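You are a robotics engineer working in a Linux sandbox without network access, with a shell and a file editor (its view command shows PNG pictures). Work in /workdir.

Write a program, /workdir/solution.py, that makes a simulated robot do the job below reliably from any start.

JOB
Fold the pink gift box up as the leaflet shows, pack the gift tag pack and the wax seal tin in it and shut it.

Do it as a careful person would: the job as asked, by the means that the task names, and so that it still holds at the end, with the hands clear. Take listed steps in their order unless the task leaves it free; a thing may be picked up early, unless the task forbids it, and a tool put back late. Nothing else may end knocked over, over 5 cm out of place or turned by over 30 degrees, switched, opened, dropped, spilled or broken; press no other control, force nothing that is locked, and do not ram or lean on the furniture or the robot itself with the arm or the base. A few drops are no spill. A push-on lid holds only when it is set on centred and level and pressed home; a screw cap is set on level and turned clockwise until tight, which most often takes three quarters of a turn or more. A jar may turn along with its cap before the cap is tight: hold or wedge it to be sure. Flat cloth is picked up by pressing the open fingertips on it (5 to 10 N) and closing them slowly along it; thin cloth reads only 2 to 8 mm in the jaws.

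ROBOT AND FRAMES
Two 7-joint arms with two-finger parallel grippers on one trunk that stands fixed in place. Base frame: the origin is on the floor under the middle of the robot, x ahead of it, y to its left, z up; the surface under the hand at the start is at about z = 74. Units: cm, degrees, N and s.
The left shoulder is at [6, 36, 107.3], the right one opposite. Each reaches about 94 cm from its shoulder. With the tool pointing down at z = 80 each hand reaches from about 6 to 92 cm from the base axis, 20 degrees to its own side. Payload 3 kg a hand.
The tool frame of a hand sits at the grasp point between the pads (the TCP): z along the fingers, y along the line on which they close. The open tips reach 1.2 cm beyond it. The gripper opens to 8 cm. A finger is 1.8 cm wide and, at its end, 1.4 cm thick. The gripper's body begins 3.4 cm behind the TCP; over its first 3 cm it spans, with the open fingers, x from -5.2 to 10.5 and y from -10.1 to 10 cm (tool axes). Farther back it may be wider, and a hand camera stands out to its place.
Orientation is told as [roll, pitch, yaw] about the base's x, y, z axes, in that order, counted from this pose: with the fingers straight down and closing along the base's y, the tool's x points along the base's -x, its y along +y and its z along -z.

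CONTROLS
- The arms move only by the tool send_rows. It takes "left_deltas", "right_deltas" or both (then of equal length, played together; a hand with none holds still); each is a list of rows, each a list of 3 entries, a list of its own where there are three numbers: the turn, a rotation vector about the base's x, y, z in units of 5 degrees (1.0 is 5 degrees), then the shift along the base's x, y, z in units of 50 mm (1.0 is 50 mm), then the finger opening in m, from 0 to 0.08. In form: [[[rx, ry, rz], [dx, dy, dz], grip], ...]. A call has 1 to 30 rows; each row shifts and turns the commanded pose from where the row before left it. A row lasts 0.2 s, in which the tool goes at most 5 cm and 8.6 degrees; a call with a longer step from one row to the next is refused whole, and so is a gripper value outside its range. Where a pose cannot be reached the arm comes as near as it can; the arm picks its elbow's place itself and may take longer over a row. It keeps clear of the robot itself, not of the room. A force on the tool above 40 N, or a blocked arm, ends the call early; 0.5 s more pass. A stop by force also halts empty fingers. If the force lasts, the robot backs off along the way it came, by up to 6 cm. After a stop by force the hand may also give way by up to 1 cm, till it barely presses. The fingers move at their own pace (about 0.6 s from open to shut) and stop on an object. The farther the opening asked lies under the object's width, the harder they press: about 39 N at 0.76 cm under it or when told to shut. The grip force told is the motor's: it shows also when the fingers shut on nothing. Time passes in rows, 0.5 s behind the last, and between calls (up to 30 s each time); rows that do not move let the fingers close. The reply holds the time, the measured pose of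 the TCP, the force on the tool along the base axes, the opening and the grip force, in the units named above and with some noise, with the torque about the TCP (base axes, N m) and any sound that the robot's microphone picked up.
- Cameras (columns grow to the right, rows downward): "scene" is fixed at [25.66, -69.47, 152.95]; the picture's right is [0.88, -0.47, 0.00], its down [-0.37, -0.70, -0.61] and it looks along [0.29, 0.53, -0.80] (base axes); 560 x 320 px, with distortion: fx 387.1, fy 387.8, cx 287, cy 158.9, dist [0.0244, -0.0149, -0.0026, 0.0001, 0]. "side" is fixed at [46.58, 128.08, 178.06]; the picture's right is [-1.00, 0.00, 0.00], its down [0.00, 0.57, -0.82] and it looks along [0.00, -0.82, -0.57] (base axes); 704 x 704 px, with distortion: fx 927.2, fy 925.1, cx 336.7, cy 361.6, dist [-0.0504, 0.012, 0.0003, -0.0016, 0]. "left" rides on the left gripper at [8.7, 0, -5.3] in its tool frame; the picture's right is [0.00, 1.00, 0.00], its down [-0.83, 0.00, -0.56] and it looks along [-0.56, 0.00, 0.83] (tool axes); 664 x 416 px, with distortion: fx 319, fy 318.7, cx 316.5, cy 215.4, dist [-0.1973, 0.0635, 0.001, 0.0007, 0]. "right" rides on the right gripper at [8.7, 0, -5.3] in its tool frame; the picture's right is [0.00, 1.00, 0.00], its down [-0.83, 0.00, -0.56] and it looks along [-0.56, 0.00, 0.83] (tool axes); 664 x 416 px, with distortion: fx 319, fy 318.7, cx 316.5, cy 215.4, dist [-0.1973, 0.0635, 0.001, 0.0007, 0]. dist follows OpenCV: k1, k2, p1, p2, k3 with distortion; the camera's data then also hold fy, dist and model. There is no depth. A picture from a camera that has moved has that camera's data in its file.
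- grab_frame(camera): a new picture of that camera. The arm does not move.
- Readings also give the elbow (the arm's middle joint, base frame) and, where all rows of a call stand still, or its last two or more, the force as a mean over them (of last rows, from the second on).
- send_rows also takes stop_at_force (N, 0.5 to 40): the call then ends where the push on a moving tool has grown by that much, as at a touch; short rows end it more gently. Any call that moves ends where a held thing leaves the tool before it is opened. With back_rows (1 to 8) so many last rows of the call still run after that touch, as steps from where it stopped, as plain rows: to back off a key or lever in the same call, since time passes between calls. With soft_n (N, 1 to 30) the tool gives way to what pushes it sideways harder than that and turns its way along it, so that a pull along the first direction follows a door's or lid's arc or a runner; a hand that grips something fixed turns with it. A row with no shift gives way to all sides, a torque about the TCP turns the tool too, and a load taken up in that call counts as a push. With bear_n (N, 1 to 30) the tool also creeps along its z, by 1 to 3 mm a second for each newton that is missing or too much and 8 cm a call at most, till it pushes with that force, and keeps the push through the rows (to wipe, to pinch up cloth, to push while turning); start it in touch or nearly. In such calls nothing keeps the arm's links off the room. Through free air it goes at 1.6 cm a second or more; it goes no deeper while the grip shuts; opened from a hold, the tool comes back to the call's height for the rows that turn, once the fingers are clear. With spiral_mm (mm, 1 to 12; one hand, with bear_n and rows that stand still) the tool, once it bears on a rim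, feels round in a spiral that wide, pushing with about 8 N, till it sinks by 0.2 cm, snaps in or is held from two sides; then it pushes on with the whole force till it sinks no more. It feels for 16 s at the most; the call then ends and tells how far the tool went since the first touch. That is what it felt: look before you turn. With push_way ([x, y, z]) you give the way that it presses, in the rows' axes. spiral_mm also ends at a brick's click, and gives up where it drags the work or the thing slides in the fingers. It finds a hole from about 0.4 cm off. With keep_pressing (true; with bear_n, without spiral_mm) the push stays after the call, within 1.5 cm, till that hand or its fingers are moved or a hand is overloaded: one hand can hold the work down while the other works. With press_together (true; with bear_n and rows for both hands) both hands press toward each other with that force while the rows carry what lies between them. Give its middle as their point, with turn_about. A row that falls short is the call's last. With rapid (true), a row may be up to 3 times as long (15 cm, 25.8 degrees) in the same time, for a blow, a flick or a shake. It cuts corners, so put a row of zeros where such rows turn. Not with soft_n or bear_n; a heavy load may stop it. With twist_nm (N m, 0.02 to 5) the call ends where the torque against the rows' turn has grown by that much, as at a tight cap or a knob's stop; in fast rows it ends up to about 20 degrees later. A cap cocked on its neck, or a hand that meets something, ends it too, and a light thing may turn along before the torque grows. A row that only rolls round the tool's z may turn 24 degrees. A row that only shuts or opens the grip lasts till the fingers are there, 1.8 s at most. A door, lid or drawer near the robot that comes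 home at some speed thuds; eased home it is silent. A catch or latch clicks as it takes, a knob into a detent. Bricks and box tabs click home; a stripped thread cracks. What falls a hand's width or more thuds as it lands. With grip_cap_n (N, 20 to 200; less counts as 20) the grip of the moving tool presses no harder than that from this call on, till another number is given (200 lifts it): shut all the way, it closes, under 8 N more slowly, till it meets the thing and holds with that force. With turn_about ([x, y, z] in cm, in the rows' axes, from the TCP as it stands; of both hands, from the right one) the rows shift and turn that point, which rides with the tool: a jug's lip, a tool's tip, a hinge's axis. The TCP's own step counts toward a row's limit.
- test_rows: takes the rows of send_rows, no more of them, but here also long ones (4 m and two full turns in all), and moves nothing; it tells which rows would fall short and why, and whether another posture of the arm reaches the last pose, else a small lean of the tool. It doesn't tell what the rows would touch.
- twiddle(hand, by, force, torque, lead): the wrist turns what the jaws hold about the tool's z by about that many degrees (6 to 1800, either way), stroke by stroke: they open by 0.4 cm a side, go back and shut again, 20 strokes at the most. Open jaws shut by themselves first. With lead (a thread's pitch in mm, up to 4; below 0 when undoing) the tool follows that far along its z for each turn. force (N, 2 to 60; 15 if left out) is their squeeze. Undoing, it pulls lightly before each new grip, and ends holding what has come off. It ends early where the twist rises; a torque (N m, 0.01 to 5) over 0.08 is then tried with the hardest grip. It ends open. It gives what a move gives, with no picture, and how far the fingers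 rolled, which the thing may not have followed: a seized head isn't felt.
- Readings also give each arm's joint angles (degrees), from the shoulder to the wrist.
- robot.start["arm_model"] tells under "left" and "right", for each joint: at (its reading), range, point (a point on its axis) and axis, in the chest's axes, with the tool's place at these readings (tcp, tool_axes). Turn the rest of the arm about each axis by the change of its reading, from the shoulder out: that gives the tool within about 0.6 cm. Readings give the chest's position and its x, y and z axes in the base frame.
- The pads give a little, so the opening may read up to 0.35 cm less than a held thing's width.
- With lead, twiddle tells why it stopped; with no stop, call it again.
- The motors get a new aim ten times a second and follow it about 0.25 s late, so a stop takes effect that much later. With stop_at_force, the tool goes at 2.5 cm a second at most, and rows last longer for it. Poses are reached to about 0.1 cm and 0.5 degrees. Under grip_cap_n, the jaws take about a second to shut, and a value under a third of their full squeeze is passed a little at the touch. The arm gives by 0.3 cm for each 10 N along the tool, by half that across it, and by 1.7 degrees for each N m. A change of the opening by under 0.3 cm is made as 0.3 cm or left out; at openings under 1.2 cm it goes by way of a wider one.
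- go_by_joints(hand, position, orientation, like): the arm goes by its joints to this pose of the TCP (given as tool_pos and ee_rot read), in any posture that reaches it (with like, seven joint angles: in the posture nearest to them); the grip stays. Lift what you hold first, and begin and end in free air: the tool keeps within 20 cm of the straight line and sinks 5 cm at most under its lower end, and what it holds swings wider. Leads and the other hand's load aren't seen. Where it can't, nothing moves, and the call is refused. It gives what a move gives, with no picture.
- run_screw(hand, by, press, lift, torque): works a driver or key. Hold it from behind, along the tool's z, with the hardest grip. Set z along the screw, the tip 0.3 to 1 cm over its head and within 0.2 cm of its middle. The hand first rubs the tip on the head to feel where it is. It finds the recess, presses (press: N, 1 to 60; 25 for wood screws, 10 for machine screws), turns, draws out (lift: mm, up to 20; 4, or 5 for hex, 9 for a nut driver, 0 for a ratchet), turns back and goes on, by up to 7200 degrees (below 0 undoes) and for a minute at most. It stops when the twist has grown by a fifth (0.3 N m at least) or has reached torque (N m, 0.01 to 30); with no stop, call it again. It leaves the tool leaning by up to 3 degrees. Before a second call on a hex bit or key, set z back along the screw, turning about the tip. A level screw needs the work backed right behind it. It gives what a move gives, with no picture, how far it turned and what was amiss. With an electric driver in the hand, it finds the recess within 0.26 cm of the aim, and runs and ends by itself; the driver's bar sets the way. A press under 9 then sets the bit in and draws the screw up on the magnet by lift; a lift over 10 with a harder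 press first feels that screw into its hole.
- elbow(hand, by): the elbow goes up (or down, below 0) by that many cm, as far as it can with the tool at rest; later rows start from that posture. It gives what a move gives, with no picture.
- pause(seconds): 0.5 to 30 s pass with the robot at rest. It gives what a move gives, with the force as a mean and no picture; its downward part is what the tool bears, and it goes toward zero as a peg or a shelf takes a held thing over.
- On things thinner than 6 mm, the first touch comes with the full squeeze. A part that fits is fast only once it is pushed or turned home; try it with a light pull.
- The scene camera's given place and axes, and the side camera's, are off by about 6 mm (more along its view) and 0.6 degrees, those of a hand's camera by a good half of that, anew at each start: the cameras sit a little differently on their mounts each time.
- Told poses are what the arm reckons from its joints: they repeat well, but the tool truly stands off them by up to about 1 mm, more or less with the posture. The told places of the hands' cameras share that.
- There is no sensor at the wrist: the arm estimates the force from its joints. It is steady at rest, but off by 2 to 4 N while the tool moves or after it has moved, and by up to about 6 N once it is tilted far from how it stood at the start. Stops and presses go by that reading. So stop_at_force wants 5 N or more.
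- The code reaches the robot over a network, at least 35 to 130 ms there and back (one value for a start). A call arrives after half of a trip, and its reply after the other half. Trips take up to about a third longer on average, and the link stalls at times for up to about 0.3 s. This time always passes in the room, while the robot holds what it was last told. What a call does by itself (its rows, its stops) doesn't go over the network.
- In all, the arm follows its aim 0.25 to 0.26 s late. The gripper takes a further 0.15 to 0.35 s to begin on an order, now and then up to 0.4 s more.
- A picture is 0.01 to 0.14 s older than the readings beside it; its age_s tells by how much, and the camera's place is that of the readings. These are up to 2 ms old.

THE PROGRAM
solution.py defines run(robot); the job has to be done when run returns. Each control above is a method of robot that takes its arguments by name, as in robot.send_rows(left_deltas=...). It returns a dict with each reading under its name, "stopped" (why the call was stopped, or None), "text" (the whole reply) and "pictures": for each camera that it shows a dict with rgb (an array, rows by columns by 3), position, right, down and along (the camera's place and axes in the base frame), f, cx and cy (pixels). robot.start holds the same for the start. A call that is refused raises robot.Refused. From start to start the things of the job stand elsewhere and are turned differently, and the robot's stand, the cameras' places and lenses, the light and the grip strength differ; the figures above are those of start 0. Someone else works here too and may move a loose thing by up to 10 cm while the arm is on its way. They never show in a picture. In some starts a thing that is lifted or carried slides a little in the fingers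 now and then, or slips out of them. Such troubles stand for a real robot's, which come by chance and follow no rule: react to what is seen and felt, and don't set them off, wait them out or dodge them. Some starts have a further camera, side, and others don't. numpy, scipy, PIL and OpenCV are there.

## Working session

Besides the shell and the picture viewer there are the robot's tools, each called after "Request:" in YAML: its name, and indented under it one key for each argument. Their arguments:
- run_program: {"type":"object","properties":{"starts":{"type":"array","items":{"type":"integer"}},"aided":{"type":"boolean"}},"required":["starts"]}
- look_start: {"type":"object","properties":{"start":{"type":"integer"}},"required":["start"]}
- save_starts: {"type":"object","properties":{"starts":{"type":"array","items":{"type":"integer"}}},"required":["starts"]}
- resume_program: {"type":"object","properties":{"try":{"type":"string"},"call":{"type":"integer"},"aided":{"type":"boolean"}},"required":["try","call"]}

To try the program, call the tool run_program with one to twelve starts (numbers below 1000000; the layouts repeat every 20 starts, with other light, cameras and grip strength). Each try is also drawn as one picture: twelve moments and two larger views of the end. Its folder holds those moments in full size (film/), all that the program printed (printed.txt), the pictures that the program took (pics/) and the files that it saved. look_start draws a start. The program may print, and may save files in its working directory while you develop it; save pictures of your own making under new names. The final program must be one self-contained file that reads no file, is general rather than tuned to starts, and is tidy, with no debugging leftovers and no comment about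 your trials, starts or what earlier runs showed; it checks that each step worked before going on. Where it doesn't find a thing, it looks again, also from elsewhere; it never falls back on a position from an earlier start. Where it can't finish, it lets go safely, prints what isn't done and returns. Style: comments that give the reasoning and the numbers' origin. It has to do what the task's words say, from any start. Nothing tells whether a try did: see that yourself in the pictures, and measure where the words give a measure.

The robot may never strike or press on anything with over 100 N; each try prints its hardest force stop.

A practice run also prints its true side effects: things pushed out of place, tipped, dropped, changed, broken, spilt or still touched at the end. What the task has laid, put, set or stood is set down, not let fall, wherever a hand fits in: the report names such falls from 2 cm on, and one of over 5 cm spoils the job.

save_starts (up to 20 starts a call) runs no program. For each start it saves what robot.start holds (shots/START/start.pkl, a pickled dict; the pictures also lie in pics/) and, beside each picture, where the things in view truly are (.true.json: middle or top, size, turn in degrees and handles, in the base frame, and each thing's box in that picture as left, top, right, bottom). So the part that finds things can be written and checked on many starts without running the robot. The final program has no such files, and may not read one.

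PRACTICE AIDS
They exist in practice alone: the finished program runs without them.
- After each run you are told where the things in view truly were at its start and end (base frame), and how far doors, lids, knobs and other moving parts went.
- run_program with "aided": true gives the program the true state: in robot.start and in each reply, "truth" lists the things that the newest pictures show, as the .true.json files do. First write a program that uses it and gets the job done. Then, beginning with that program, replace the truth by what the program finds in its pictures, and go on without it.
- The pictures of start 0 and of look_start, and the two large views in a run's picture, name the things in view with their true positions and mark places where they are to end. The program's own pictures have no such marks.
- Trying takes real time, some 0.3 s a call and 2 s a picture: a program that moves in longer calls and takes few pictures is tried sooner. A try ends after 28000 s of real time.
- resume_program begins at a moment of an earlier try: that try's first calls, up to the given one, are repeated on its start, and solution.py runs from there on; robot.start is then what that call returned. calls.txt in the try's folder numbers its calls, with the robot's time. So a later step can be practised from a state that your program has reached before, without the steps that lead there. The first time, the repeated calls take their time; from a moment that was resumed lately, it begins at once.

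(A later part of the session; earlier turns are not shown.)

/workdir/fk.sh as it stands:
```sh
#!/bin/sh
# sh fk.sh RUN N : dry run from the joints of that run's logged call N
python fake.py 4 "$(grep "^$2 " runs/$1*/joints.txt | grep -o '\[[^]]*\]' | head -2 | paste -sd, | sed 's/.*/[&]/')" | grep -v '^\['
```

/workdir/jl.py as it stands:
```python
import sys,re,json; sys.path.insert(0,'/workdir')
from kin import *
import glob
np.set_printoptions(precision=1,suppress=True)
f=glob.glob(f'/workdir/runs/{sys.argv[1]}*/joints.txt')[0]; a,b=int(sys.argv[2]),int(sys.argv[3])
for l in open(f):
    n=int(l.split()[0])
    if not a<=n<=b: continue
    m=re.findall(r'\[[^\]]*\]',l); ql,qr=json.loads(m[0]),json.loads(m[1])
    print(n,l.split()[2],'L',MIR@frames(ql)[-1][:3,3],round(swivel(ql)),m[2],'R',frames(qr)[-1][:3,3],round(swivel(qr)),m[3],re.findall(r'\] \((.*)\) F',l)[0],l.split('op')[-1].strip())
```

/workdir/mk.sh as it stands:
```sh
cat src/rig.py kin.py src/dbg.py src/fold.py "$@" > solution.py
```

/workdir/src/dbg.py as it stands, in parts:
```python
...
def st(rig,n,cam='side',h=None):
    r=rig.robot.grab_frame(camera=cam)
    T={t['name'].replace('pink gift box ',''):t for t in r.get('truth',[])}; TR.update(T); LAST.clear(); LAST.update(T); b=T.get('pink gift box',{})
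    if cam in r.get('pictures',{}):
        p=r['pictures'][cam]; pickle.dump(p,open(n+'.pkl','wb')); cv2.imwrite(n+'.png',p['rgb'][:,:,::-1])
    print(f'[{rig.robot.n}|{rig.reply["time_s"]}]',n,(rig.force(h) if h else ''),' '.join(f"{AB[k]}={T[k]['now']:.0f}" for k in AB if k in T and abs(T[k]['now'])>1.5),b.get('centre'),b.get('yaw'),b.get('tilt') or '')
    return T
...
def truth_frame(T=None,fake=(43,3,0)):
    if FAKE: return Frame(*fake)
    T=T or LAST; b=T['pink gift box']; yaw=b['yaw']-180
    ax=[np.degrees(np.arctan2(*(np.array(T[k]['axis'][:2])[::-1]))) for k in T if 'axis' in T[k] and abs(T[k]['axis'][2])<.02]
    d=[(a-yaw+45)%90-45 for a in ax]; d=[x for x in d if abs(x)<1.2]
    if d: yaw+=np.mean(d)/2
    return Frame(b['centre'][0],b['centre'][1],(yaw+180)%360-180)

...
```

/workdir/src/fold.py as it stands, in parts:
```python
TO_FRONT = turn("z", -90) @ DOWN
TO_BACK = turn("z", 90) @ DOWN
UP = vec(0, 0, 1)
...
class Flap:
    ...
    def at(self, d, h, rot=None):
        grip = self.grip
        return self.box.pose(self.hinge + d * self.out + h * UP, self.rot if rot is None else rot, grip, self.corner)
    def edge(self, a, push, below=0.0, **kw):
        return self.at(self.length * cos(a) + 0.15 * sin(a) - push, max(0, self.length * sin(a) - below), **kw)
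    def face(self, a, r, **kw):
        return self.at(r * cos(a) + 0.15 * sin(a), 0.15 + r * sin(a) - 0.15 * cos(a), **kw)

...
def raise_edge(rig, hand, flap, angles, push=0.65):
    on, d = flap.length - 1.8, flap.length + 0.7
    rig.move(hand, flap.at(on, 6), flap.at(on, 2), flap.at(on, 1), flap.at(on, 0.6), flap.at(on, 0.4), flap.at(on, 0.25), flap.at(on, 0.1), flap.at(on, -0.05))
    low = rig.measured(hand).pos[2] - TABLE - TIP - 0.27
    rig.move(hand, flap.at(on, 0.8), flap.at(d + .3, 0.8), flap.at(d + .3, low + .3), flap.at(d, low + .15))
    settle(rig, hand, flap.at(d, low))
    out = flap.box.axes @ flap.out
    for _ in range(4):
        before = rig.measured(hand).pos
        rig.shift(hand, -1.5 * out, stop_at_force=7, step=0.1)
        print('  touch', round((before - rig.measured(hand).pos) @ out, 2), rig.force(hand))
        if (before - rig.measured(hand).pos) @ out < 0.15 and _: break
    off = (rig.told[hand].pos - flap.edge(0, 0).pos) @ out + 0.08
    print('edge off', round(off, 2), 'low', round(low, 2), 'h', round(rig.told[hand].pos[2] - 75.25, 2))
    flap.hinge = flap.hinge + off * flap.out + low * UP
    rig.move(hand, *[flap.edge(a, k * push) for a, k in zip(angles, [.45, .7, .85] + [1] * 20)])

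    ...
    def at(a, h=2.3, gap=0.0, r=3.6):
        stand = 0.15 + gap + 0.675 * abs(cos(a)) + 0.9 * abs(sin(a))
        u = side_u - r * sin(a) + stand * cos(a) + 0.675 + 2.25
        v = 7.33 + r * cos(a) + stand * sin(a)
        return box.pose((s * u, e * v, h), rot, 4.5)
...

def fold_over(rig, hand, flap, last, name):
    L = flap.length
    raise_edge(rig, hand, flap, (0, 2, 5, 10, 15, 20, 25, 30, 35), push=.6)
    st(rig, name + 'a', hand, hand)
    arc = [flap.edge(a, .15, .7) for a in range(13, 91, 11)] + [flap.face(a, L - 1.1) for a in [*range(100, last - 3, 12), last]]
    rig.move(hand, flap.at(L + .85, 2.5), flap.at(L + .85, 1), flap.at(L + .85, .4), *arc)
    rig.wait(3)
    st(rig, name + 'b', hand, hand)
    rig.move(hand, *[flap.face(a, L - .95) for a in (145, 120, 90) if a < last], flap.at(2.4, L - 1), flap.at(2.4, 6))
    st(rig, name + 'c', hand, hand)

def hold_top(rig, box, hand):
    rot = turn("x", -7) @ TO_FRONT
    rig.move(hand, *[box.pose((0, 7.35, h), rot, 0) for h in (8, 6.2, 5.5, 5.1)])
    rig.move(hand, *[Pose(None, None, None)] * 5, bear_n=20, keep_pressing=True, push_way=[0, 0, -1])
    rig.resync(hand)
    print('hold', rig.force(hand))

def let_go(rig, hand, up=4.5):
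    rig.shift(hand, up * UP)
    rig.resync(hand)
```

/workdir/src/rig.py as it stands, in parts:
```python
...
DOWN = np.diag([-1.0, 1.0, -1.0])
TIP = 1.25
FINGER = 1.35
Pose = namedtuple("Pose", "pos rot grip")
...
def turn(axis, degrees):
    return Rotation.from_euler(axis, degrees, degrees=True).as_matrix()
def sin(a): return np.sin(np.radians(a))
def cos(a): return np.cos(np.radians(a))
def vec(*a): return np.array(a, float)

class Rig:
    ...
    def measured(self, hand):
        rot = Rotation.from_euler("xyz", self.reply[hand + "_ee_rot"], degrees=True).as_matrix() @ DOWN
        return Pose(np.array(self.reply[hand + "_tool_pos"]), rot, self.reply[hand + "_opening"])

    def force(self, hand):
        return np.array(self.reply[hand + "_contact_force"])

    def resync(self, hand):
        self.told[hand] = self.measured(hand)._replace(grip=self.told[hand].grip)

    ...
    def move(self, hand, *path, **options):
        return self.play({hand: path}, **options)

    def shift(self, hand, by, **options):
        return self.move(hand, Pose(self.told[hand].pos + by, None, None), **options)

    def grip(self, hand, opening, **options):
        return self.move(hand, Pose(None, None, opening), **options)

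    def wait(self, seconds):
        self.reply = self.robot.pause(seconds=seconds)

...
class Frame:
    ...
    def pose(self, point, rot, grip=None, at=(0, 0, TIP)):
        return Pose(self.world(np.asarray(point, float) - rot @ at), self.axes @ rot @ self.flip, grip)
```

```bash
cd /workdir; python jl.py 043 25 32 | cut -c1-200; tail -5 runs/043_start4/joints.txt | cut -c1-120
```

```text
25 271.4 L [43.9  2.9 75.6] 50 [-2.0, 3.0, 25.3] R [55.4 -5.1 81.1] 31 [0.0, -0.3, -0.4] 2.2, (8, 7), (8, 14) 2.97 0.0
27 273.2 L [43.9  2.9 75.5] 50 [-2.3, 3.7, 28.5] R [34.5 -8.  81.6] 20 [0.1, -0.3, 0.0] 4.3, (8, 13), (8, 14) 2.97 0.0
28 275.4 L [43.8  2.9 75.6] 50 [0.4, 1.0, 24.8] R [33.3 -5.3 75.5] 23 [-0.5, -3.4, 12.9] 0.9, (8, 6), (8, 14) 2.97 0.0
29 276.9 L [43.9  2.9 75.5] 50 [-3.0, 3.5, 28.7] R [30.6 -5.2 75.3] 22 [-0.2, 0.3, 0.0] 2.5, (8, 6), (8, 14) 2.97 0.0
30 277.6 L [43.9  2.9 75.5] 50 [-2.4, 3.5, 28.6] R [30.6 -5.1 75.2] 22 [-1.5, 1.4, 2.4] 2.5, (8, 14), (8, 0) 2.97 0.0
31 280.0 L [43.8  2.9 75.6] 50 [1.8, -0.1, 1.9] R [31.3 -5.2 75.2] 22 [-2.7, -1.0, 0.0] 2.0, (8, 6), (8, 14) 2.97 0.98
27 send_rows 273.2 [-28.1, 59.8, 59.1, 129.2, -81.6, 41.6, -0.5] [-25.6, 22.6, 60.0, 151.9, -51.4, 25.2, -9.0] (4.3, (8,
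28 send_rows 275.4 [-28.1, 59.7, 59.1, 129.3, -81.6, 41.5, -0.4] [-6.5, 33.9, 42.3, 144.5, -68.8, 23.8, 7.7] (0.9, (8, 6
29 send_rows 276.9 [-28.0, 59.7, 59.0, 129.2, -81.5, 41.6, -0.5] [-4.1, 32.9, 41.7, 146.7, -71.0, 22.5, 12.2] (2.5, (8, 
30 send_rows 277.6 [-28.0, 59.7, 59.0, 129.2, -81.5, 41.6, -0.5] [-3.9, 33.0, 41.5, 146.6, -71.4, 22.3, 12.5] (2.5, (8, 
31 send_rows 280.0 [-28.0, 59.5, 59.1, 129.3, -81.2, 41.6, -0.5] [-4.5, 33.2, 41.5, 146.1, -70.6, 22.6, 11.0] (2.0, (8, 
```

```bash
cd /workdir; sed -n 202,206p runs/043_start4/calls.txt; cat > src/e3.py <<'EOF'
def go(rig):
    rig.tolerant=True
    print(rig.reply['text'])
    rig.told['right']=rig.told['right']._replace(grip=0)
    rig.shift('right',vec(1.5,0,0),stop_at_force=7,step=.1)
    print(rig.reply['text'])
    st(rig,'a','right','right')
EOF
sh mk.sh src/e3.py
```

```text
202 275.4 s send_rows
203 276.9 s send_rows
204 277.6 s send_rows
205 280.0 s send_rows
206 280.1 s grab_frame
```

Request:
resume_program:
  try: "043_start4"
  call: 204
  aided: true

```text
start 4: the program ran to its end; ended at 280 s after 2 calls; force stops 1, the hardest at 40 N; side effects: gift box lid is still touched; picture: runs/044_start4/film.png
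truly, at the start (base frame, cm): pink gift box middle [47.8, -7.8, 74.1], turned -180.0 degrees; gift tag pack middle [37.2, 15.1, 74.8], turned -24.0 degrees; pink gift box inside top [47.8, -8.0, 74.3], turned -180.0 degrees; wax seal tin middle [51.5, 15.2, 74.8], turned -75.0 degrees; pink gift box back wall middle [47.8, -17.6, 74.1], turned to -0.0 degrees (shut 90.0, open 0.0); pink gift box lid middle [47.9, -26.9, 74.1], turned to 0.0 degrees (shut 90.0, open 0.0); pink gift box left back ear middle [58.1, -17.5, 74.1], turned to 0.0 degrees (shut 90.0, open 0.0); pink gift box left lid wing middle [57.2, -27.1, 74.1], turned to 0.0 degrees (shut 90.0, open 0.0); pink gift box right back ear middle [37.5, -17.6, 74.1], turned to 0.0 degrees (shut 90.0, open 0.0); pink gift box right lid wing middle [38.6, -27.3, 74.1], turned to 0.0 degrees (shut 90.0, open 0.0); pink gift box lid flap middle [48.0, -35.8, 74.1], turned to 0.0 degrees (shut 90.0, open 0.0); pink gift box left side middle [58.1, -7.7, 74.1], turned to 0.0 degrees (shut 90.0, open 0.0); pink gift box right side middle [37.4, -7.9, 74.1], turned to 0.0 degrees (shut 90.0, open 0.0); pink gift box front wall middle [47.7, 2.0, 74.1], turned to -0.0 degrees (shut 90.0, open 0.0); pink gift box left front ear middle [58.0, 2.3, 74.1], turned to -0.0 degrees (shut 90.0, open 0.0); pink gift box wall top middle [47.7, 4.5, 74.1], turned to -0.0 degrees (shut 90.0, open 0.0)
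truly, at the end (base frame, cm): pink gift box middle [44.2, 19.0, 74.2], turned -179.0 degrees; gift tag pack middle [44.0, 40.0, 74.8], turned 90.0 degrees; pink gift box inside top [44.2, 18.8, 74.3], turned -179.0 degrees; wax seal tin middle [55.0, 38.0, 74.8], turned -75.0 degrees; pink gift box lid middle [44.4, -0.2, 74.1], turned to 0.0 degrees (shut 90.0, open 0.0); pink gift box right lid wing middle [35.1, -0.6, 74.1], turned to -0.0 degrees (shut 90.0, open 0.0); pink gift box back wall middle [44.3, 9.1, 74.2], turned to -0.0 degrees (shut 90.0, open 0.0); pink gift box left lid wing middle [52.0, -0.3, 75.8], turned to 94.4 degrees (shut 90.0, open 0.0); pink gift box right back ear middle [38.5, 11.3, 76.3], turned to 84.8 degrees (shut 90.0, open 0.0); pink gift box left back ear middle [50.0, 11.8, 76.3], turned to 90.3 degrees (shut 90.0, open 0.0); pink gift box lid flap middle [44.6, -9.0, 74.2], turned to 0.1 degrees (shut 90.0, open 0.0); pink gift box right side middle [36.0, 18.8, 76.3], turned to 89.9 degrees (shut 90.0, open 0.0); pink gift box left side middle [52.3, 19.1, 76.3], turned to 89.4 degrees (shut 90.0, open 0.0); pink gift box inner wall middle [44.0, 25.9, 76.5], turned to 99.3 degrees (shut 90.0, open 0.0); pink gift box wall top middle [44.0, 26.3, 78.5], turned to 79.6 degrees (shut 90.0, open 0.0); pink gift box front wall middle [44.0, 26.6, 76.3], turned to 89.4 degrees (shut 90.0, open 0.0)
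truly, parts that move: pink gift box back wall turns from 90 (shut) to 0 (open) degrees: -0 at the start, -0.2 to -0 on the way, -0 at the end; pink gift box lid turns from 90 (shut) to 0 (open) degrees: 0 at the start, 0 to 0.2 on the way, 0 at the end; pink gift box left back ear turns from 90 (shut) to 0 (open) degrees: 0 at the start, 0 to 90.5 on the way, 90.3 at the end; pink gift box left lid wing turns from 90 (shut) to 0 (open) degrees: 0 at the start, 0 to 164.9 on the way, 94.4 at the end; pink gift box right back ear turns from 90 (shut) to 0 (open) degrees: 0 at the start, 0 to 84.9 on the way, 84.8 at the end; pink gift box right lid wing turns from 90 (shut) to 0 (open) degrees: 0 at the start, -0.1 to 0.3 on the way, -0 at the end; pink gift box lid flap turns from 90 (shut) to 0 (open) degrees: 0 at the start, 0 to 0.1 on the way, 0.1 at the end; pink gift box left side turns from 90 (shut) to 0 (open) degrees: 0 at the start, 0 to 89.5 on the way, 89.4 at the end
time_s: 277.6
left_tool_pos: [43.86, 2.93, 75.57]
left_ee_rot: [0.1, -6.9, -89.8]
left_contact_force: [-2.4, 3.5, 28.6]
left_still pressing with: 27
left_moment: [0.26, 0.26, -0.15]
left_opening: 2.97
left_grasp_force: 0.0
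left_joint angles: [-28.0, 59.7, 59.0, 129.2, -81.5, 41.6, -0.5]
left_elbow: [35.3, 43.59, 119.6]
right_tool_pos: [30.57, -5.14, 75.22]
right_ee_rot: [0.1, 0.0, 90.1]
right_contact_force: [-1.5, 1.4, 2.4]
right_moment: [-0.21, -0.07, 0.0]
right_opening: 0.0
right_grasp_force: 25.4
right_joint angles: [-3.9, 33.0, 41.5, 146.6, -71.4, 22.3, 12.5]
right_elbow: [28.71, -32.13, 130.41]
right joints allow a turn about the tool's z of: [210.0, -220.0]
chest position: [-0.06, -0.0, 107.3]
chest axes: [[1.0, 0.0, 0.0005], [0.0, 1.0, 0.0], [-0.0005, 0.0, 1.0]]
STOP 1 stopped in row 9 (right hand): the force on the tool passed its limit at 40 N (the readings are from after the
time_s: 280.0
left_tool_pos: [43.87, 2.94, 75.62]
left_ee_rot: [0.0, -6.8, -89.8]
left_contact_force: [1.8, -0.1, 1.9]
left_moment: [0.07, 0.16, 0.23]
left_opening: 2.97
left_grasp_force: 0.0
left_joint angles: [-28.0, 59.5, 59.1, 129.3, -81.2, 41.6, -0.5]
left_elbow: [35.28, 43.52, 119.7]
right_tool_pos: [31.37, -5.28, 75.24]
right_ee_rot: [0.1, 0.1, 90.1]
right_contact_force: [-2.7, -1.0, 0.0]
right_moment: [0.05, 0.14, 0.09]
right_opening: 0.98
right_grasp_force: 0.0
right_joint angles: [-4.5, 33.2, 41.5, 146.1, -70.6, 22.6, 11.0]
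right_elbow: [28.81, -32.29, 130.39]
right joints allow a turn about the tool's z of: [210.0, -220.0]
chest position: [-0.01, 0.01, 107.3]
chest axes: [[1.0, 0.0, 0.0], [0.0, 1.0, -0.0001], [0.0, 0.0001, 1.0]]
stops so far: 1, the hardest at 40 N
stopped in row 9 (right hand): the force on the tool passed its limit at 40 N (the readings are from after the stop); the commanded pose is now the measured one
[2|280.0] a [-2.7 -1.   0. ] Ls=89 Rs=90 FW=89 WT=80 IW=99 Lbe=90 Rbe=85 Lw=94 [44.2, 19.0, 74.2] -179.0
```

```bash
cd /workdir; sed -i 's/- TABLE - TIP - 0.27/- TABLE - TIP - 0.18/' src/fold.py; cat > src/e2.py <<'EOF'
def go(rig):
    st(rig,'s7'); box=truth_frame(fake=(44,19,0)); rig.told['right']=rig.told['right']._replace(grip=0)
    s=-1
    fold_over(rig,'right',Flap(box,(7.75*s,-24.2),(s,0),3.55,TO_BACK),170,f'w{s}')
    rig.move('right',box.pose((-9.5,-27,6.5),TO_BACK),box.pose((4,-28,6.5),TO_BACK,0))
    fold_over(rig,'right',Flap(box,(4,-26.25),(0,-1),3.6,TO_BACK),130,'fl')
EOF
sh mk.sh src/e2.py
```

```text
(no output)
```

Request:
resume_program:
  try: "043_start4"
  call: 201
  aided: true

```text
start 4: the program ran to its end; ended at 318 s after 27 calls; force stops 0; side effects: gift box lid is still touched; picture: runs/045_start4/film.png
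truly, at the start (base frame, cm): pink gift box middle [47.8, -7.8, 74.1], turned -180.0 degrees; gift tag pack middle [37.2, 15.1, 74.8], turned -24.0 degrees; pink gift box inside top [47.8, -8.0, 74.3], turned -180.0 degrees; wax seal tin middle [51.5, 15.2, 74.8], turned -75.0 degrees; pink gift box back wall middle [47.8, -17.6, 74.1], turned to -0.0 degrees (shut 90.0, open 0.0); pink gift box lid middle [47.9, -26.9, 74.1], turned to 0.0 degrees (shut 90.0, open 0.0); pink gift box left back ear middle [58.1, -17.5, 74.1], turned to 0.0 degrees (shut 90.0, open 0.0); pink gift box left lid wing middle [57.2, -27.1, 74.1], turned to 0.0 degrees (shut 90.0, open 0.0); pink gift box right back ear middle [37.5, -17.6, 74.1], turned to 0.0 degrees (shut 90.0, open 0.0); pink gift box right lid wing middle [38.6, -27.3, 74.1], turned to 0.0 degrees (shut 90.0, open 0.0); pink gift box lid flap middle [48.0, -35.8, 74.1], turned to 0.0 degrees (shut 90.0, open 0.0); pink gift box left side middle [58.1, -7.7, 74.1], turned to 0.0 degrees (shut 90.0, open 0.0); pink gift box right side middle [37.4, -7.9, 74.1], turned to 0.0 degrees (shut 90.0, open 0.0); pink gift box front wall middle [47.7, 2.0, 74.1], turned to -0.0 degrees (shut 90.0, open 0.0); pink gift box left front ear middle [58.0, 2.3, 74.1], turned to -0.0 degrees (shut 90.0, open 0.0); pink gift box wall top middle [47.7, 4.5, 74.1], turned to -0.0 degrees (shut 90.0, open 0.0)
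truly, at the end (base frame, cm): pink gift box middle [44.0, 18.8, 74.2], turned -180.0 degrees; gift tag pack middle [44.0, 40.0, 74.8], turned 90.0 degrees; pink gift box inside top [44.0, 18.7, 74.3], turned -180.0 degrees; wax seal tin middle [55.0, 38.0, 74.8], turned -75.0 degrees; pink gift box lid middle [44.1, -0.3, 74.1], turned to 0.2 degrees (shut 90.0, open 0.0); pink gift box back wall middle [44.0, 9.0, 74.1], turned to -0.1 degrees (shut 90.0, open 0.0); pink gift box right lid wing middle [36.5, -0.6, 75.8], turned to 93.6 degrees (shut 90.0, open 0.0); pink gift box lid flap middle [44.1, -9.2, 74.2], turned to 1.0 degrees (shut 90.0, open 0.0); pink gift box left lid wing middle [51.7, -0.5, 75.8], turned to 94.4 degrees (shut 90.0, open 0.0); pink gift box right back ear middle [38.3, 11.3, 76.3], turned to 84.8 degrees (shut 90.0, open 0.0); pink gift box left back ear middle [49.8, 11.5, 76.3], turned to 90.3 degrees (shut 90.0, open 0.0); pink gift box right side middle [35.8, 18.8, 76.3], turned to 89.9 degrees (shut 90.0, open 0.0); pink gift box left side middle [52.2, 18.9, 76.3], turned to 89.4 degrees (shut 90.0, open 0.0); pink gift box inner wall middle [44.0, 25.8, 76.5], turned to 99.3 degrees (shut 90.0, open 0.0); pink gift box wall top middle [44.0, 26.2, 78.5], turned to 79.5 degrees (shut 90.0, open 0.0); pink gift box front wall middle [44.0, 26.5, 76.3], turned to 89.4 degrees (shut 90.0, open 0.0)
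truly, parts that move: pink gift box back wall turns from 90 (shut) to 0 (open) degrees: -0 at the start, -0.2 to -0 on the way, -0.1 at the end; pink gift box lid turns from 90 (shut) to 0 (open) degrees: 0 at the start, 0 to 0.2 on the way, 0.2 at the end; pink gift box left back ear turns from 90 (shut) to 0 (open) degrees: 0 at the start, 0 to 90.5 on the way, 90.3 at the end; pink gift box left lid wing turns from 90 (shut) to 0 (open) degrees: 0 at the start, 0 to 164.9 on the way, 94.4 at the end; pink gift box right back ear turns from 90 (shut) to 0 (open) degrees: 0 at the start, 0 to 84.9 on the way, 84.8 at the end; pink gift box right lid wing turns from 90 (shut) to 0 (open) degrees: 0 at the start, 0 to 163.4 on the way, 93.6 at the end; pink gift box lid flap turns from 90 (shut) to 0 (open) degrees: 0 at the start, -0.1 to 1.1 on the way, 1 at the end; pink gift box left side turns from 90 (shut) to 0 (open) degrees: 0 at the start, 0 to 89.5 on the way, 89.4 at the end
[1|273.2] s7  Ls=89 Rs=90 FW=89 WT=80 IW=99 Lbe=90 Rbe=85 Lw=94 [44.0, 18.8, 74.2] 180.0 
  touch 0.8 [-0.8  0.4 -1.1]
  touch 0.01 [-0.5  0.1 -1.3]
edge off 0.0 low 0.07 h 0.07
[9|285.5] w-1a [-7.6 -1.5 -2.5] Ls=89 Rs=90 FW=89 WT=80 IW=99 Lbe=90 Rbe=85 Lw=94 Rw=34 [44.0, 18.8, 74.2] -180.0 
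[12|293.4] w-1b [2.5 0.9 4. ] Ls=89 Rs=90 FW=89 WT=80 IW=99 Lbe=90 Rbe=85 Lw=94 Rw=163 [44.0, 18.8, 74.2] -180.0 
[14|295.4] w-1c [ 0.  -0.5 -1.7] Ls=89 Rs=90 FW=89 WT=80 IW=99 Lbe=90 Rbe=85 Lw=94 Rw=94 [44.0, 18.8, 74.2] -180.0 
  touch 0.79 [-1.7 -1.7 -1.3]
  touch 0.02 [-2.  -1.8 -1.1]
edge off -0.09 low 0.06 h 0.01
[22|308.1] fla [ 0.1 -1.8 -3. ] Ls=89 Rs=90 FW=89 WT=80 IW=99 Lbe=90 Rbe=85 Lw=94 Rw=94 [44.0, 18.8, 74.2] -180.0 
[25|315.4] flb [-0.6 -0.6 -0.7] Ls=89 Rs=90 FW=89 WT=80 IW=99 Lbe=90 Rbe=85 Lw=94 Rw=94 [44.0, 18.8, 74.2] -180.0 
[27|317.7] flc [-1.7 -1.4 -1.6] Ls=89 Rs=90 FW=89 WT=80 IW=99 Lbe=90 Rbe=85 Lw=94 Rw=94 [44.0, 18.8, 74.2] -180.0
```

```bash
cd /workdir; python jl.py 045 15 21 | cut -c1-150; cat > src/e3.py <<'EOF'
def go(rig):
    rig.told['right']=rig.told['right']._replace(grip=0)
    p0=rig.measured('right').pos.copy()
    st(rig,'a0','right','right')
    for dy,dz in [(.2,0),(.4,0),(.6,0),(.8,0),(.8,.1),(.8,.2),(.8,.35),(.85,.6)]:
        rig.move('right',Pose(p0+vec(0,dy,dz),None,None))
        print(rig.measured('right').pos-p0,rig.reply['right_ee_rot'],end=' ')
        st(rig,'a','side','right')
EOF
sh mk.sh src/e3.py
```

```text
15 297.0 L [44.   2.9 75.6] 50 [1.3, 1.3, 28.2] R [48.1 -9.3 81.6] 26 [-1.1, -0.6, -0.5] 3.4, (8, 15), (8, 14) 2.97 0.0
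16 299.1 L [44.   2.9 75.6] 50 [2.0, 0.8, 27.2] R [ 48.1 -10.1  75.5] 26 [-2.2, -1.2, 12.4] 2.9, (8, 14), (8, 14) 2.97 0.0
17 300.6 L [43.9  2.9 75.6] 50 [1.2, 1.4, 27.9] R [ 48.1 -12.7  75.4] 26 [-0.7, -0.6, 0.4] 5.3, (8, 14), (8, 14) 2.97 0.0
18 301.4 L [43.9  2.8 75.6] 50 [2.2, 1.0, 27.3] R [ 48.1 -12.6  75.3] 26 [-0.9, -0.1, 0.1] 5.1, (8, 14), (8, 14) 2.97 0.0
19 304.1 L [43.9  2.8 75.6] 50 [1.9, 1.0, 27.7] R [ 48.  -11.7  75.3] 26 [-1.7, -1.7, -1.3] 4.3, (8, 14), (8, 14) 2.97 0.0
20 305.7 L [43.9  2.8 75.6] 50 [1.7, 1.0, 27.6] R [ 48.1 -11.8  75.2] 26 [-2.0, -1.8, -1.1] 4.4, (8, 14), (8, 14) 2.97 0.0
21 308.1 L [43.9  2.8 75.6] 50 [1.9, 1.1, 27.8] R [ 48.  -10.7  77.4] 26 [0.1, -1.8, -3.0] 3.5, (8, 14), (8, 14) 2.97 0.0
```

Request:
resume_program:
  try: "045_start4"
  call: 221
  aided: true

```text
start 4: the program ran to its end; ended at 314 s after 17 calls; force stops 0; side effects: gift box lid is still touched; gift box flap is still touched; picture: runs/046_start4/film.png
truly, at the start (base frame, cm): pink gift box middle [47.8, -7.8, 74.1], turned -180.0 degrees; gift tag pack middle [37.2, 15.1, 74.8], turned -24.0 degrees; pink gift box inside top [47.8, -8.0, 74.3], turned -180.0 degrees; wax seal tin middle [51.5, 15.2, 74.8], turned -75.0 degrees; pink gift box back wall middle [47.8, -17.6, 74.1], turned to -0.0 degrees (shut 90.0, open 0.0); pink gift box lid middle [47.9, -26.9, 74.1], turned to 0.0 degrees (shut 90.0, open 0.0); pink gift box left back ear middle [58.1, -17.5, 74.1], turned to 0.0 degrees (shut 90.0, open 0.0); pink gift box left lid wing middle [57.2, -27.1, 74.1], turned to 0.0 degrees (shut 90.0, open 0.0); pink gift box right back ear middle [37.5, -17.6, 74.1], turned to 0.0 degrees (shut 90.0, open 0.0);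 pink gift box right lid wing middle [38.6, -27.3, 74.1], turned to 0.0 degrees (shut 90.0, open 0.0); pink gift box lid flap middle [48.0, -35.8, 74.1], turned to 0.0 degrees (shut 90.0, open 0.0); pink gift box left side middle [58.1, -7.7, 74.1], turned to 0.0 degrees (shut 90.0, open 0.0); pink gift box right side middle [37.4, -7.9, 74.1], turned to 0.0 degrees (shut 90.0, open 0.0); pink gift box front wall middle [47.7, 2.0, 74.1], turned to -0.0 degrees (shut 90.0, open 0.0); pink gift box left front ear middle [58.0, 2.3, 74.1], turned to -0.0 degrees (shut 90.0, open 0.0); pink gift box wall top middle [47.7, 4.5, 74.1], turned to -0.0 degrees (shut 90.0, open 0.0)
truly, at the end (base frame, cm): pink gift box middle [43.9, 19.0, 74.2], turned -179.0 degrees; gift tag pack middle [44.0, 40.0, 74.8], turned 90.0 degrees; pink gift box inside top [43.9, 18.8, 74.3], turned -179.0 degrees; wax seal tin middle [55.0, 38.0, 74.8], turned -75.0 degrees; pink gift box lid middle [44.1, -0.2, 74.1], turned to 0.2 degrees (shut 90.0, open 0.0); pink gift box lid flap middle [44.2, -9.0, 74.4], turned to 6.9 degrees (shut 90.0, open 0.0); pink gift box back wall middle [44.0, 9.1, 74.1], turned to -0.1 degrees (shut 90.0, open 0.0); pink gift box right lid wing middle [36.5, -0.6, 75.8], turned to 93.6 degrees (shut 90.0, open 0.0); pink gift box left lid wing middle [51.7, -0.3, 75.8], turned to 94.4 degrees (shut 90.0, open 0.0); pink gift box right back ear middle [38.2, 11.3, 76.3], turned to 84.8 degrees (shut 90.0, open 0.0); pink gift box left back ear middle [49.7, 11.7, 76.3], turned to 90.3 degrees (shut 90.0, open 0.0); pink gift box right side middle [35.7, 18.8, 76.3], turned to 89.9 degrees (shut 90.0, open 0.0); pink gift box left side middle [52.0, 19.1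, 76.3], turned to 89.4 degrees (shut 90.0, open 0.0); pink gift box inner wall middle [43.8, 25.9, 76.5], turned to 99.3 degrees (shut 90.0, open 0.0); pink gift box wall top middle [43.8, 26.3, 78.5], turned to 79.5 degrees (shut 90.0, open 0.0); pink gift box front wall middle [43.8, 26.6, 76.3], turned to 89.4 degrees (shut 90.0, open 0.0)
truly, parts that move: pink gift box back wall turns from 90 (shut) to 0 (open) degrees: -0 at the start, -0.2 to -0 on the way, -0.1 at the end; pink gift box lid turns from 90 (shut) to 0 (open) degrees: 0 at the start, 0 to 0.2 on the way, 0.2 at the end; pink gift box left back ear turns from 90 (shut) to 0 (open) degrees: 0 at the start, 0 to 90.4 on the way, 90.3 at the end; pink gift box left lid wing turns from 90 (shut) to 0 (open) degrees: 0 at the start, 0 to 94.5 on the way, 94.4 at the end; pink gift box right back ear turns from 90 (shut) to 0 (open) degrees: 0 at the start, 0 to 84.8 on the way, 84.8 at the end; pink gift box right lid wing turns from 90 (shut) to 0 (open) degrees: 0 at the start, 0 to 163.4 on the way, 93.6 at the end; pink gift box lid flap turns from 90 (shut) to 0 (open) degrees: 0 at the start, -0.1 to 6.9 on the way, 6.9 at the end; pink gift box left side turns from 90 (shut) to 0 (open) degrees: 0 at the start, 0 to 89.4 on the way, 89.4 at the end
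[1|305.7] a0 [-2.  -1.8 -1.1] Ls=89 Rs=90 FW=89 WT=80 IW=99 Lbe=90 Rbe=85 Lw=94 Rw=94 [44.0, 18.8, 74.2] -180.0 
[0.02 0.01 0.  ] [0.0, 0.1, 89.8] [3|306.6] a [-2.  -6.2 -0.9] Ls=89 Rs=90 FW=89 WT=80 IW=99 Lbe=90 Rbe=85 Lw=94 Rw=94 [44.0, 18.8, 74.2] -180.0 
[ 0.04  0.03 -0.02] [0.0, 0.3, 89.7] [5|307.6] a [ -3.3 -11.    0.1] Ls=89 Rs=90 FW=89 WT=80 IW=99 Lbe=90 Rbe=85 Lw=94 Rw=94 [44.0, 18.8, 74.2] -180.0 
[ 0.1   0.06 -0.01] [0.0, 0.5, 89.7] [7|308.6] a [ -2.1 -13.5   0.3] Ls=89 Rs=90 FW=89 WT=80 IW=99 Lbe=90 Rbe=85 Lw=94 Rw=94 [43.9, 18.9, 74.1] -180.0 
[ 0.17  0.14 -0.01] [0.0, 0.6, 89.6] [9|309.5] a [ -1.7 -16.7   1.4] Ls=89 Rs=90 FW=89 WT=80 IW=99 Lbe=90 Rbe=85 Lw=94 Rw=94 [43.9, 18.9, 74.2] -179.0 
[0.18 0.15 0.02] [0.0, 0.6, 89.6] [11|310.5] a [ -1.  -15.5  -0.9] Ls=89 Rs=90 FW=89 WT=80 IW=99 Lbe=90 Rbe=85 Lw=94 Rw=94 [43.9, 18.9, 74.2] -179.0 
[0.19 0.17 0.11] [0.0, 0.6, 89.7] [13|311.5] a [ -0.8 -15.   -1.5] Ls=89 Rs=90 FW=89 WT=80 IW=99 Lbe=90 Rbe=85 Lw=94 Rw=94 FL=2 [43.9, 18.9, 74.2] -179.0 
[0.2  0.16 0.23] [0.0, 0.6, 89.7] [15|312.4] a [ -0.5 -15.   -1.3] Ls=89 Rs=90 FW=89 WT=80 IW=99 Lbe=90 Rbe=85 Lw=94 Rw=94 FL=4 [43.9, 19.0, 74.2] -179.0 
[0.14 0.2  0.48] [-0.1, 0.6, 89.6] [17|313.4] a [ -0.7 -14.6  -2.6] Ls=89 Rs=90 FW=89 WT=80 IW=99 Lbe=90 Rbe=85 Lw=94 Rw=94 FL=7 [43.9, 19.0, 74.2] -179.0
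```

```bash
cd /workdir; python - <<'EOF'
s=open('src/fold.py').read()
s=s.replace('''    rig.move(hand, *[flap.edge(a, k * push) for a, k in zip(angles, [.45, .7, .85] + [1] * 20)])''','''    rig.move(hand, flap.edge(0, .6 * push), flap.edge(0, .9 * push), flap.edge(0, .9 * push), *[flap.edge(a, push) for a in angles])''')
s=s.replace("(0, 2, 5, 10, 15, 20, 25, 30, 35), push=.6","(1, 3, 6, 10, 15, 20, 25, 30, 35), push=.6")
open('src/fold.py','w').write(s)
EOF
cat > src/e2.py <<'EOF'
def go(rig):
    st(rig,'s7'); box=truth_frame(fake=(44,19,0)); rig.told['right']=rig.told['right']._replace(grip=0)
    fold_over(rig,'right',Flap(box,(4,-26.25),(0,-1),3.6,TO_BACK),130,'fl')
EOF
sh mk.sh src/e2.py
```

```text
(no output)
```

Request:
resume_program:
  try: "045_start4"
  call: 216
  aided: true

```text
start 4: the program ran to its end; ended at 320 s after 14 calls; force stops 0; side effects: gift box lid is still touched; picture: runs/047_start4/film.png
truly, at the start (base frame, cm): pink gift box middle [47.8, -7.8, 74.1], turned -180.0 degrees; gift tag pack middle [37.2, 15.1, 74.8], turned -24.0 degrees; pink gift box inside top [47.8, -8.0, 74.3], turned -180.0 degrees; wax seal tin middle [51.5, 15.2, 74.8], turned -75.0 degrees; pink gift box back wall middle [47.8, -17.6, 74.1], turned to -0.0 degrees (shut 90.0, open 0.0); pink gift box lid middle [47.9, -26.9, 74.1], turned to 0.0 degrees (shut 90.0, open 0.0); pink gift box left back ear middle [58.1, -17.5, 74.1], turned to 0.0 degrees (shut 90.0, open 0.0); pink gift box left lid wing middle [57.2, -27.1, 74.1], turned to 0.0 degrees (shut 90.0, open 0.0); pink gift box right back ear middle [37.5, -17.6, 74.1], turned to 0.0 degrees (shut 90.0, open 0.0); pink gift box right lid wing middle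 [38.6, -27.3, 74.1], turned to 0.0 degrees (shut 90.0, open 0.0); pink gift box lid flap middle [48.0, -35.8, 74.1], turned to 0.0 degrees (shut 90.0, open 0.0); pink gift box left side middle [58.1, -7.7, 74.1], turned to 0.0 degrees (shut 90.0, open 0.0); pink gift box right side middle [37.4, -7.9, 74.1], turned to 0.0 degrees (shut 90.0, open 0.0); pink gift box front wall middle [47.7, 2.0, 74.1], turned to -0.0 degrees (shut 90.0, open 0.0); pink gift box left front ear middle [58.0, 2.3, 74.1], turned to -0.0 degrees (shut 90.0, open 0.0); pink gift box wall top middle [47.7, 4.5, 74.1], turned to -0.0 degrees (shut 90.0, open 0.0)
truly, at the end (base frame, cm): pink gift box middle [44.0, 18.8, 74.2], turned -180.0 degrees; gift tag pack middle [44.0, 40.0, 74.8], turned 90.0 degrees; pink gift box inside top [44.0, 18.7, 74.3], turned -180.0 degrees; wax seal tin middle [55.0, 38.0, 74.8], turned -75.0 degrees; pink gift box lid middle [44.1, -0.3, 74.1], turned to 0.2 degrees (shut 90.0, open 0.0); pink gift box back wall middle [44.0, 9.0, 74.1], turned to -0.1 degrees (shut 90.0, open 0.0); pink gift box right lid wing middle [36.5, -0.6, 75.8], turned to 93.6 degrees (shut 90.0, open 0.0); pink gift box lid flap middle [44.2, -9.1, 74.2], turned to 1.1 degrees (shut 90.0, open 0.0); pink gift box left lid wing middle [51.7, -0.5, 75.8], turned to 94.4 degrees (shut 90.0, open 0.0); pink gift box right back ear middle [38.3, 11.3, 76.3], turned to 84.8 degrees (shut 90.0, open 0.0); pink gift box left back ear middle [49.8, 11.6, 76.3], turned to 90.3 degrees (shut 90.0, open 0.0); pink gift box right side middle [35.8, 18.8, 76.3], turned to 89.9 degrees (shut 90.0, open 0.0); pink gift box left side middle [52.1, 18.9, 76.3], turned to 89.4 degrees (shut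 90.0, open 0.0); pink gift box inner wall middle [43.9, 25.8, 76.5], turned to 99.4 degrees (shut 90.0, open 0.0); pink gift box wall top middle [43.9, 26.2, 78.5], turned to 79.5 degrees (shut 90.0, open 0.0); pink gift box front wall middle [43.9, 26.5, 76.3], turned to 89.4 degrees (shut 90.0, open 0.0)
truly, parts that move: pink gift box back wall turns from 90 (shut) to 0 (open) degrees: -0 at the start, -0.2 to -0 on the way, -0.1 at the end; pink gift box lid turns from 90 (shut) to 0 (open) degrees: 0 at the start, 0 to 0.2 on the way, 0.2 at the end; pink gift box left back ear turns from 90 (shut) to 0 (open) degrees: 0 at the start, 0 to 90.4 on the way, 90.3 at the end; pink gift box left lid wing turns from 90 (shut) to 0 (open) degrees: 0 at the start, 0 to 94.5 on the way, 94.4 at the end; pink gift box right back ear turns from 90 (shut) to 0 (open) degrees: 0 at the start, 0 to 84.8 on the way, 84.8 at the end; pink gift box right lid wing turns from 90 (shut) to 0 (open) degrees: 0 at the start, 0 to 163.4 on the way, 93.6 at the end; pink gift box lid flap turns from 90 (shut) to 0 (open) degrees: 0 at the start, -0.1 to 1.1 on the way, 1.1 at the end; pink gift box left side turns from 90 (shut) to 0 (open) degrees: 0 at the start, 0 to 89.4 on the way, 89.4 at the end
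[1|297.0] s7  Ls=89 Rs=90 FW=89 WT=80 IW=99 Lbe=90 Rbe=85 Lw=94 Rw=94 [44.0, 18.8, 74.2] -180.0 
  touch 0.85 [-0.4 -2.8 -1.6]
  touch 0.01 [ 0.1 -1.9 -1.4]
edge off -0.08 low 0.07 h 0.15
[9|310.1] fla [-0.8 -0.6 -1.2] Ls=89 Rs=90 FW=89 WT=80 IW=99 Lbe=90 Rbe=85 Lw=94 Rw=94 [44.0, 18.8, 74.2] -180.0 
[12|317.4] flb [ 0.5  0.2 -2. ] Ls=89 Rs=90 FW=89 WT=80 IW=99 Lbe=90 Rbe=85 Lw=94 Rw=94 [44.0, 18.8, 74.2] -180.0 
[14|319.7] flc [-0.3  0.9  0.4] Ls=89 Rs=90 FW=89 WT=80 IW=99 Lbe=90 Rbe=85 Lw=94 Rw=94 [44.0, 18.8, 74.2] -180.0
```

```bash
cd /workdir; python - <<'EOF'
s=open('src/fold.py').read()
a=s.index('def fold_over'); b=s.index('def hold_top')
s=s[:a]+'''def fold_over(rig, hand, flap, last, name, lean=0):
    L = flap.length
    raise_edge(rig, hand, flap, (1, 3, 6, 10, 15, 20, 25, 30, 35), push=.6)
    st(rig, name + 'a', hand, hand)
    rot = lambda a: Rotation.from_rotvec(np.cross(UP, flap.out) * lean * np.clip((a - 35) / 55, 0, 1), degrees=True).as_matrix() @ flap.rot
    arc = [flap.edge(a, .15, .7, rot=rot(a)) for a in range(13, 91, 11)] + [flap.face(a, L - 1.1, rot=rot(a)) for a in [*range(100, last - 3, 12), last]]
    rig.move(hand, flap.at(L + .85, 2.5), flap.at(L + .85, 1), flap.at(L + .85, .4), *arc)
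    rig.wait(3)
    st(rig, name + 'b', hand, hand)
    rig.move(hand, *[flap.face(a, L - .95, rot=rot(a)) for a in (145, 120, 90) if a < last], flap.at(2.4, L - 1), flap.at(2.4, 6))
    st(rig, name + 'c', hand, hand)

'''+s[b:]
open('src/fold.py','w').write(s)
EOF
cat > src/e2.py <<'EOF'
def go(rig):
    st(rig,'s7'); box=truth_frame(fake=(44,19,0)); rig.told['right']=rig.told['right']._replace(grip=0)
    rig.move('right',box.pose((4.7,-33,6.5),TO_BACK),box.pose((4.7,-33,6.5),DOWN))
    fold_over(rig,'right',Flap(box,(4.7,-26.25),(0,-1),3.6,DOWN),125,'fl',15)
EOF
sh mk.sh src/e2.py; sh fk.sh 045 15 | grep gap
```

```text
      call 3 ['right'] gap (0.4, (8, 14), (8, 6)) ikerr 0.00
      call 4 ['right'] gap (0.4, (8, 14), (8, 6)) ikerr 0.02
      call 5 ['right'] gap (1.9, (8, 14), (8, 6)) ikerr 0.00
      call 6 ['right'] gap (1.4, (8, 14), (8, 6)) ikerr 0.00
      call 8 ['right'] gap (0.8, (8, 15), (8, 6)) ikerr 0.00
      call 10 ['right'] gap (0.2, (8, 15), (8, 6)) ikerr 0.02
      call 13 ['right'] gap (0.3, (8, 15), (8, 6)) ikerr 0.02
```

Request:
resume_program:
  try: "045_start4"
  call: 216
  aided: true

```text
start 4: the program ran to its end; ended at 322 s after 14 calls; force stops 0; side effects: gift box lid is still touched; picture: runs/048_start4/film.png
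truly, at the start (base frame, cm): pink gift box middle [47.8, -7.8, 74.1], turned -180.0 degrees; gift tag pack middle [37.2, 15.1, 74.8], turned -24.0 degrees; pink gift box inside top [47.8, -8.0, 74.3], turned -180.0 degrees; wax seal tin middle [51.5, 15.2, 74.8], turned -75.0 degrees; pink gift box back wall middle [47.8, -17.6, 74.1], turned to -0.0 degrees (shut 90.0, open 0.0); pink gift box lid middle [47.9, -26.9, 74.1], turned to 0.0 degrees (shut 90.0, open 0.0); pink gift box left back ear middle [58.1, -17.5, 74.1], turned to 0.0 degrees (shut 90.0, open 0.0); pink gift box left lid wing middle [57.2, -27.1, 74.1], turned to 0.0 degrees (shut 90.0, open 0.0); pink gift box right back ear middle [37.5, -17.6, 74.1], turned to 0.0 degrees (shut 90.0, open 0.0); pink gift box right lid wing middle [38.6, -27.3, 74.1], turned to 0.0 degrees (shut 90.0, open 0.0); pink gift box lid flap middle [48.0, -35.8, 74.1], turned to 0.0 degrees (shut 90.0, open 0.0); pink gift box left side middle [58.1, -7.7, 74.1], turned to 0.0 degrees (shut 90.0, open 0.0); pink gift box right side middle [37.4, -7.9, 74.1], turned to 0.0 degrees (shut 90.0, open 0.0); pink gift box front wall middle [47.7, 2.0, 74.1], turned to -0.0 degrees (shut 90.0, open 0.0); pink gift box left front ear middle [58.0, 2.3, 74.1], turned to -0.0 degrees (shut 90.0, open 0.0); pink gift box wall top middle [47.7, 4.5, 74.1], turned to -0.0 degrees (shut 90.0, open 0.0)
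truly, at the end (base frame, cm): pink gift box middle [44.0, 18.8, 74.2], turned -180.0 degrees; gift tag pack middle [44.0, 40.0, 74.8], turned 90.0 degrees; pink gift box inside top [44.0, 18.7, 74.3], turned -180.0 degrees; wax seal tin middle [55.0, 38.0, 74.8], turned -75.0 degrees; pink gift box lid middle [44.1, -0.3, 74.1], turned to 0.2 degrees (shut 90.0, open 0.0); pink gift box back wall middle [44.0, 9.0, 74.1], turned to -0.1 degrees (shut 90.0, open 0.0); pink gift box lid flap middle [44.2, -8.0, 75.7], turned to 68.6 degrees (shut 90.0, open 0.0); pink gift box right lid wing middle [36.5, -0.6, 75.8], turned to 93.6 degrees (shut 90.0, open 0.0); pink gift box left lid wing middle [51.7, -0.5, 75.8], turned to 94.4 degrees (shut 90.0, open 0.0); pink gift box right back ear middle [38.3, 11.3, 76.3], turned to 84.8 degrees (shut 90.0, open 0.0); pink gift box left back ear middle [49.7, 11.6, 76.3], turned to 90.3 degrees (shut 90.0, open 0.0); pink gift box right side middle [35.8, 18.8, 76.3], turned to 89.9 degrees (shut 90.0, open 0.0); pink gift box left side middle [52.1, 18.9, 76.3], turned to 89.4 degrees (shut 90.0, open 0.0); pink gift box inner wall middle [43.9, 25.8, 76.5], turned to 99.4 degrees (shut 90.0, open 0.0); pink gift box wall top middle [43.9, 26.2, 78.5], turned to 79.5 degrees (shut 90.0, open 0.0); pink gift box front wall middle [43.9, 26.5, 76.3], turned to 89.4 degrees (shut 90.0, open 0.0)
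truly, parts that move: pink gift box back wall turns from 90 (shut) to 0 (open) degrees: -0 at the start, -0.2 to -0 on the way, -0.1 at the end; pink gift box lid turns from 90 (shut) to 0 (open) degrees: 0 at the start, 0 to 0.2 on the way, 0.2 at the end; pink gift box left back ear turns from 90 (shut) to 0 (open) degrees: 0 at the start, 0 to 90.4 on the way, 90.3 at the end; pink gift box left lid wing turns from 90 (shut) to 0 (open) degrees: 0 at the start, 0 to 94.4 on the way, 94.4 at the end; pink gift box right back ear turns from 90 (shut) to 0 (open) degrees: 0 at the start, 0 to 84.8 on the way, 84.8 at the end; pink gift box right lid wing turns from 90 (shut) to 0 (open) degrees: 0 at the start, 0 to 93.6 on the way, 93.6 at the end; pink gift box lid flap turns from 90 (shut) to 0 (open) degrees: 0 at the start, -0.1 to 121.6 on the way, 68.6 at the end; pink gift box left side turns from 90 (shut) to 0 (open) degrees: 0 at the start, 0 to 89.4 on the way, 89.4 at the end
[1|297.0] s7  Ls=89 Rs=90 FW=89 WT=80 IW=99 Lbe=90 Rbe=85 Lw=94 Rw=94 [44.0, 18.8, 74.2] -180.0 
  touch 0.85 [ 0.1 -2.4 -1.3]
  touch 0.01 [ 0.4 -2.7 -1.5]
edge off -0.09 low 0.08 h 0.14
[9|312.5] fla [  0.3 -10.2   0.3] Ls=89 Rs=90 FW=89 WT=80 IW=99 Lbe=90 Rbe=85 Lw=94 Rw=94 FL=35 [44.0, 18.8, 74.2] -180.0 
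[12|319.6] flb [-1.9 -3.   4.1] Ls=89 Rs=90 FW=89 WT=80 IW=99 Lbe=90 Rbe=85 Lw=94 Rw=94 FL=122 [44.0, 18.8, 74.2] -180.0 
[14|321.5] flc [-1.6 -0.8 -0.5] Ls=89 Rs=90 FW=89 WT=80 IW=99 Lbe=90 Rbe=85 Lw=94 Rw=94 FL=69 [44.0, 18.8, 74.2] -180.0
```

```bash
cd /workdir; cat >> src/fold.py <<'EOF'

def way(a):
    return vec(0, -cos(a), sin(a))
def lid_point(bw, lid, r, off=0.0, u=0.0):
    a = bw + lid
    return vec(u, -7.65, 0.15) + 4.3 * way(bw) + r * way(a) + off * way(a - 90)
def lean(back):
    return turn("x", back) @ DOWN

def hold_top(rig, box, hand, tilt=7, u=0):
    rot = turn("x", -tilt) @ TO_FRONT
    rig.move(hand, *[box.pose((u, 7.45, h), rot, 0, (0.9 if tilt > 20 else 0, 0, TIP)) for h in (8, 6.2, 5.5, 5.1)])
    rig.move(hand, *[Pose(None, None, None)] * 5, bear_n=20, keep_pressing=True, push_way=[0, 0, -1])
    rig.resync(hand)
    print('hold', rig.force(hand))

def lift_lid(rig, box, hand):
    def held(bw, lid, fl, g=None, rho=1.7):
        a = bw + lid + fl
        return box.pose(lid_point(bw, lid, 14.3) + rho * way(a), lean(90 - a), g)
    rig.move(hand, held(0, 0, 69, 3.5, 6), held(0, 0, 69))
    rig.grip(hand, 0, grip_cap_n=200)
    rig.move(hand, *[held(b, b / 4, 69 - b / 5) for b in range(6, 61, 6)])
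    rig.wait(1)
    st(rig, 'lift', 'side', hand)
    rig.move(hand, *[held(b, (b - 24) * 15 / 36, 69 - (b - 33) * 12 / 27) for b in (54, 47, 40, 33)])
    rig.grip(hand, 4)
    rig.move(hand, held(33, 4, 69, rho=5.5))
    st(rig, 'lift2', 'side', hand)

def push_lid(box, bw, lid, r=13.0, back=0, g=0.0, u=0.0):
    a = bw + lid
    if a < 90 - back:
        p = lid_point(bw, lid, 14.3, 0.15, u) - 1.3 * UP
    else:
        p = lid_point(bw, lid, r, 0.15, u)
    return box.pose(p, lean(back), g, (0, g / 2 + FINGER, TIP))
EOF
cat > src/e2.py <<'EOF'
def go(rig):
    st(rig,'s7'); box=truth_frame(fake=(44,19,0)); rig.told['right']=rig.told['right']._replace(grip=0)
    let_go(rig,'left',6.5)
    rig.move('left',box.pose((0,7,9),turn('x',-7)@TO_FRONT,0))
    hold_top(rig,box,'left',40)
    lift_lid(rig,box,'right')
    rig.move('right',box.pose((0,-26,16),DOWN,0),box.pose((0,-27,9),DOWN))
    rig.move('right',*[push_lid(box,b,b/6) for b in range(28,91,8)],push_lid(box,90,15))
    st(rig,'up','side','right')
    for lid,r,back in [(25,13,0),(35,12.5,3),(45,11,8),(52,9,14),(58,7,20),(62,5.2,25)]:
        rig.move('right',push_lid(box,90,lid,r,back))
        st(rig,f'l{lid}','side','right')
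EOF
sh mk.sh src/e2.py; sh fk.sh 048 13 | grep gap
```

```text
      call 2 ['left'] gap (0.9, (8, 14), (8, 6)) ikerr 0.00
      call 22 ['right'] gap (1.9, (8, 15), (8, 6)) ikerr 0.00
      call 24 ['right'] gap (1.8, (8, 15), (8, 6)) ikerr 0.00
```

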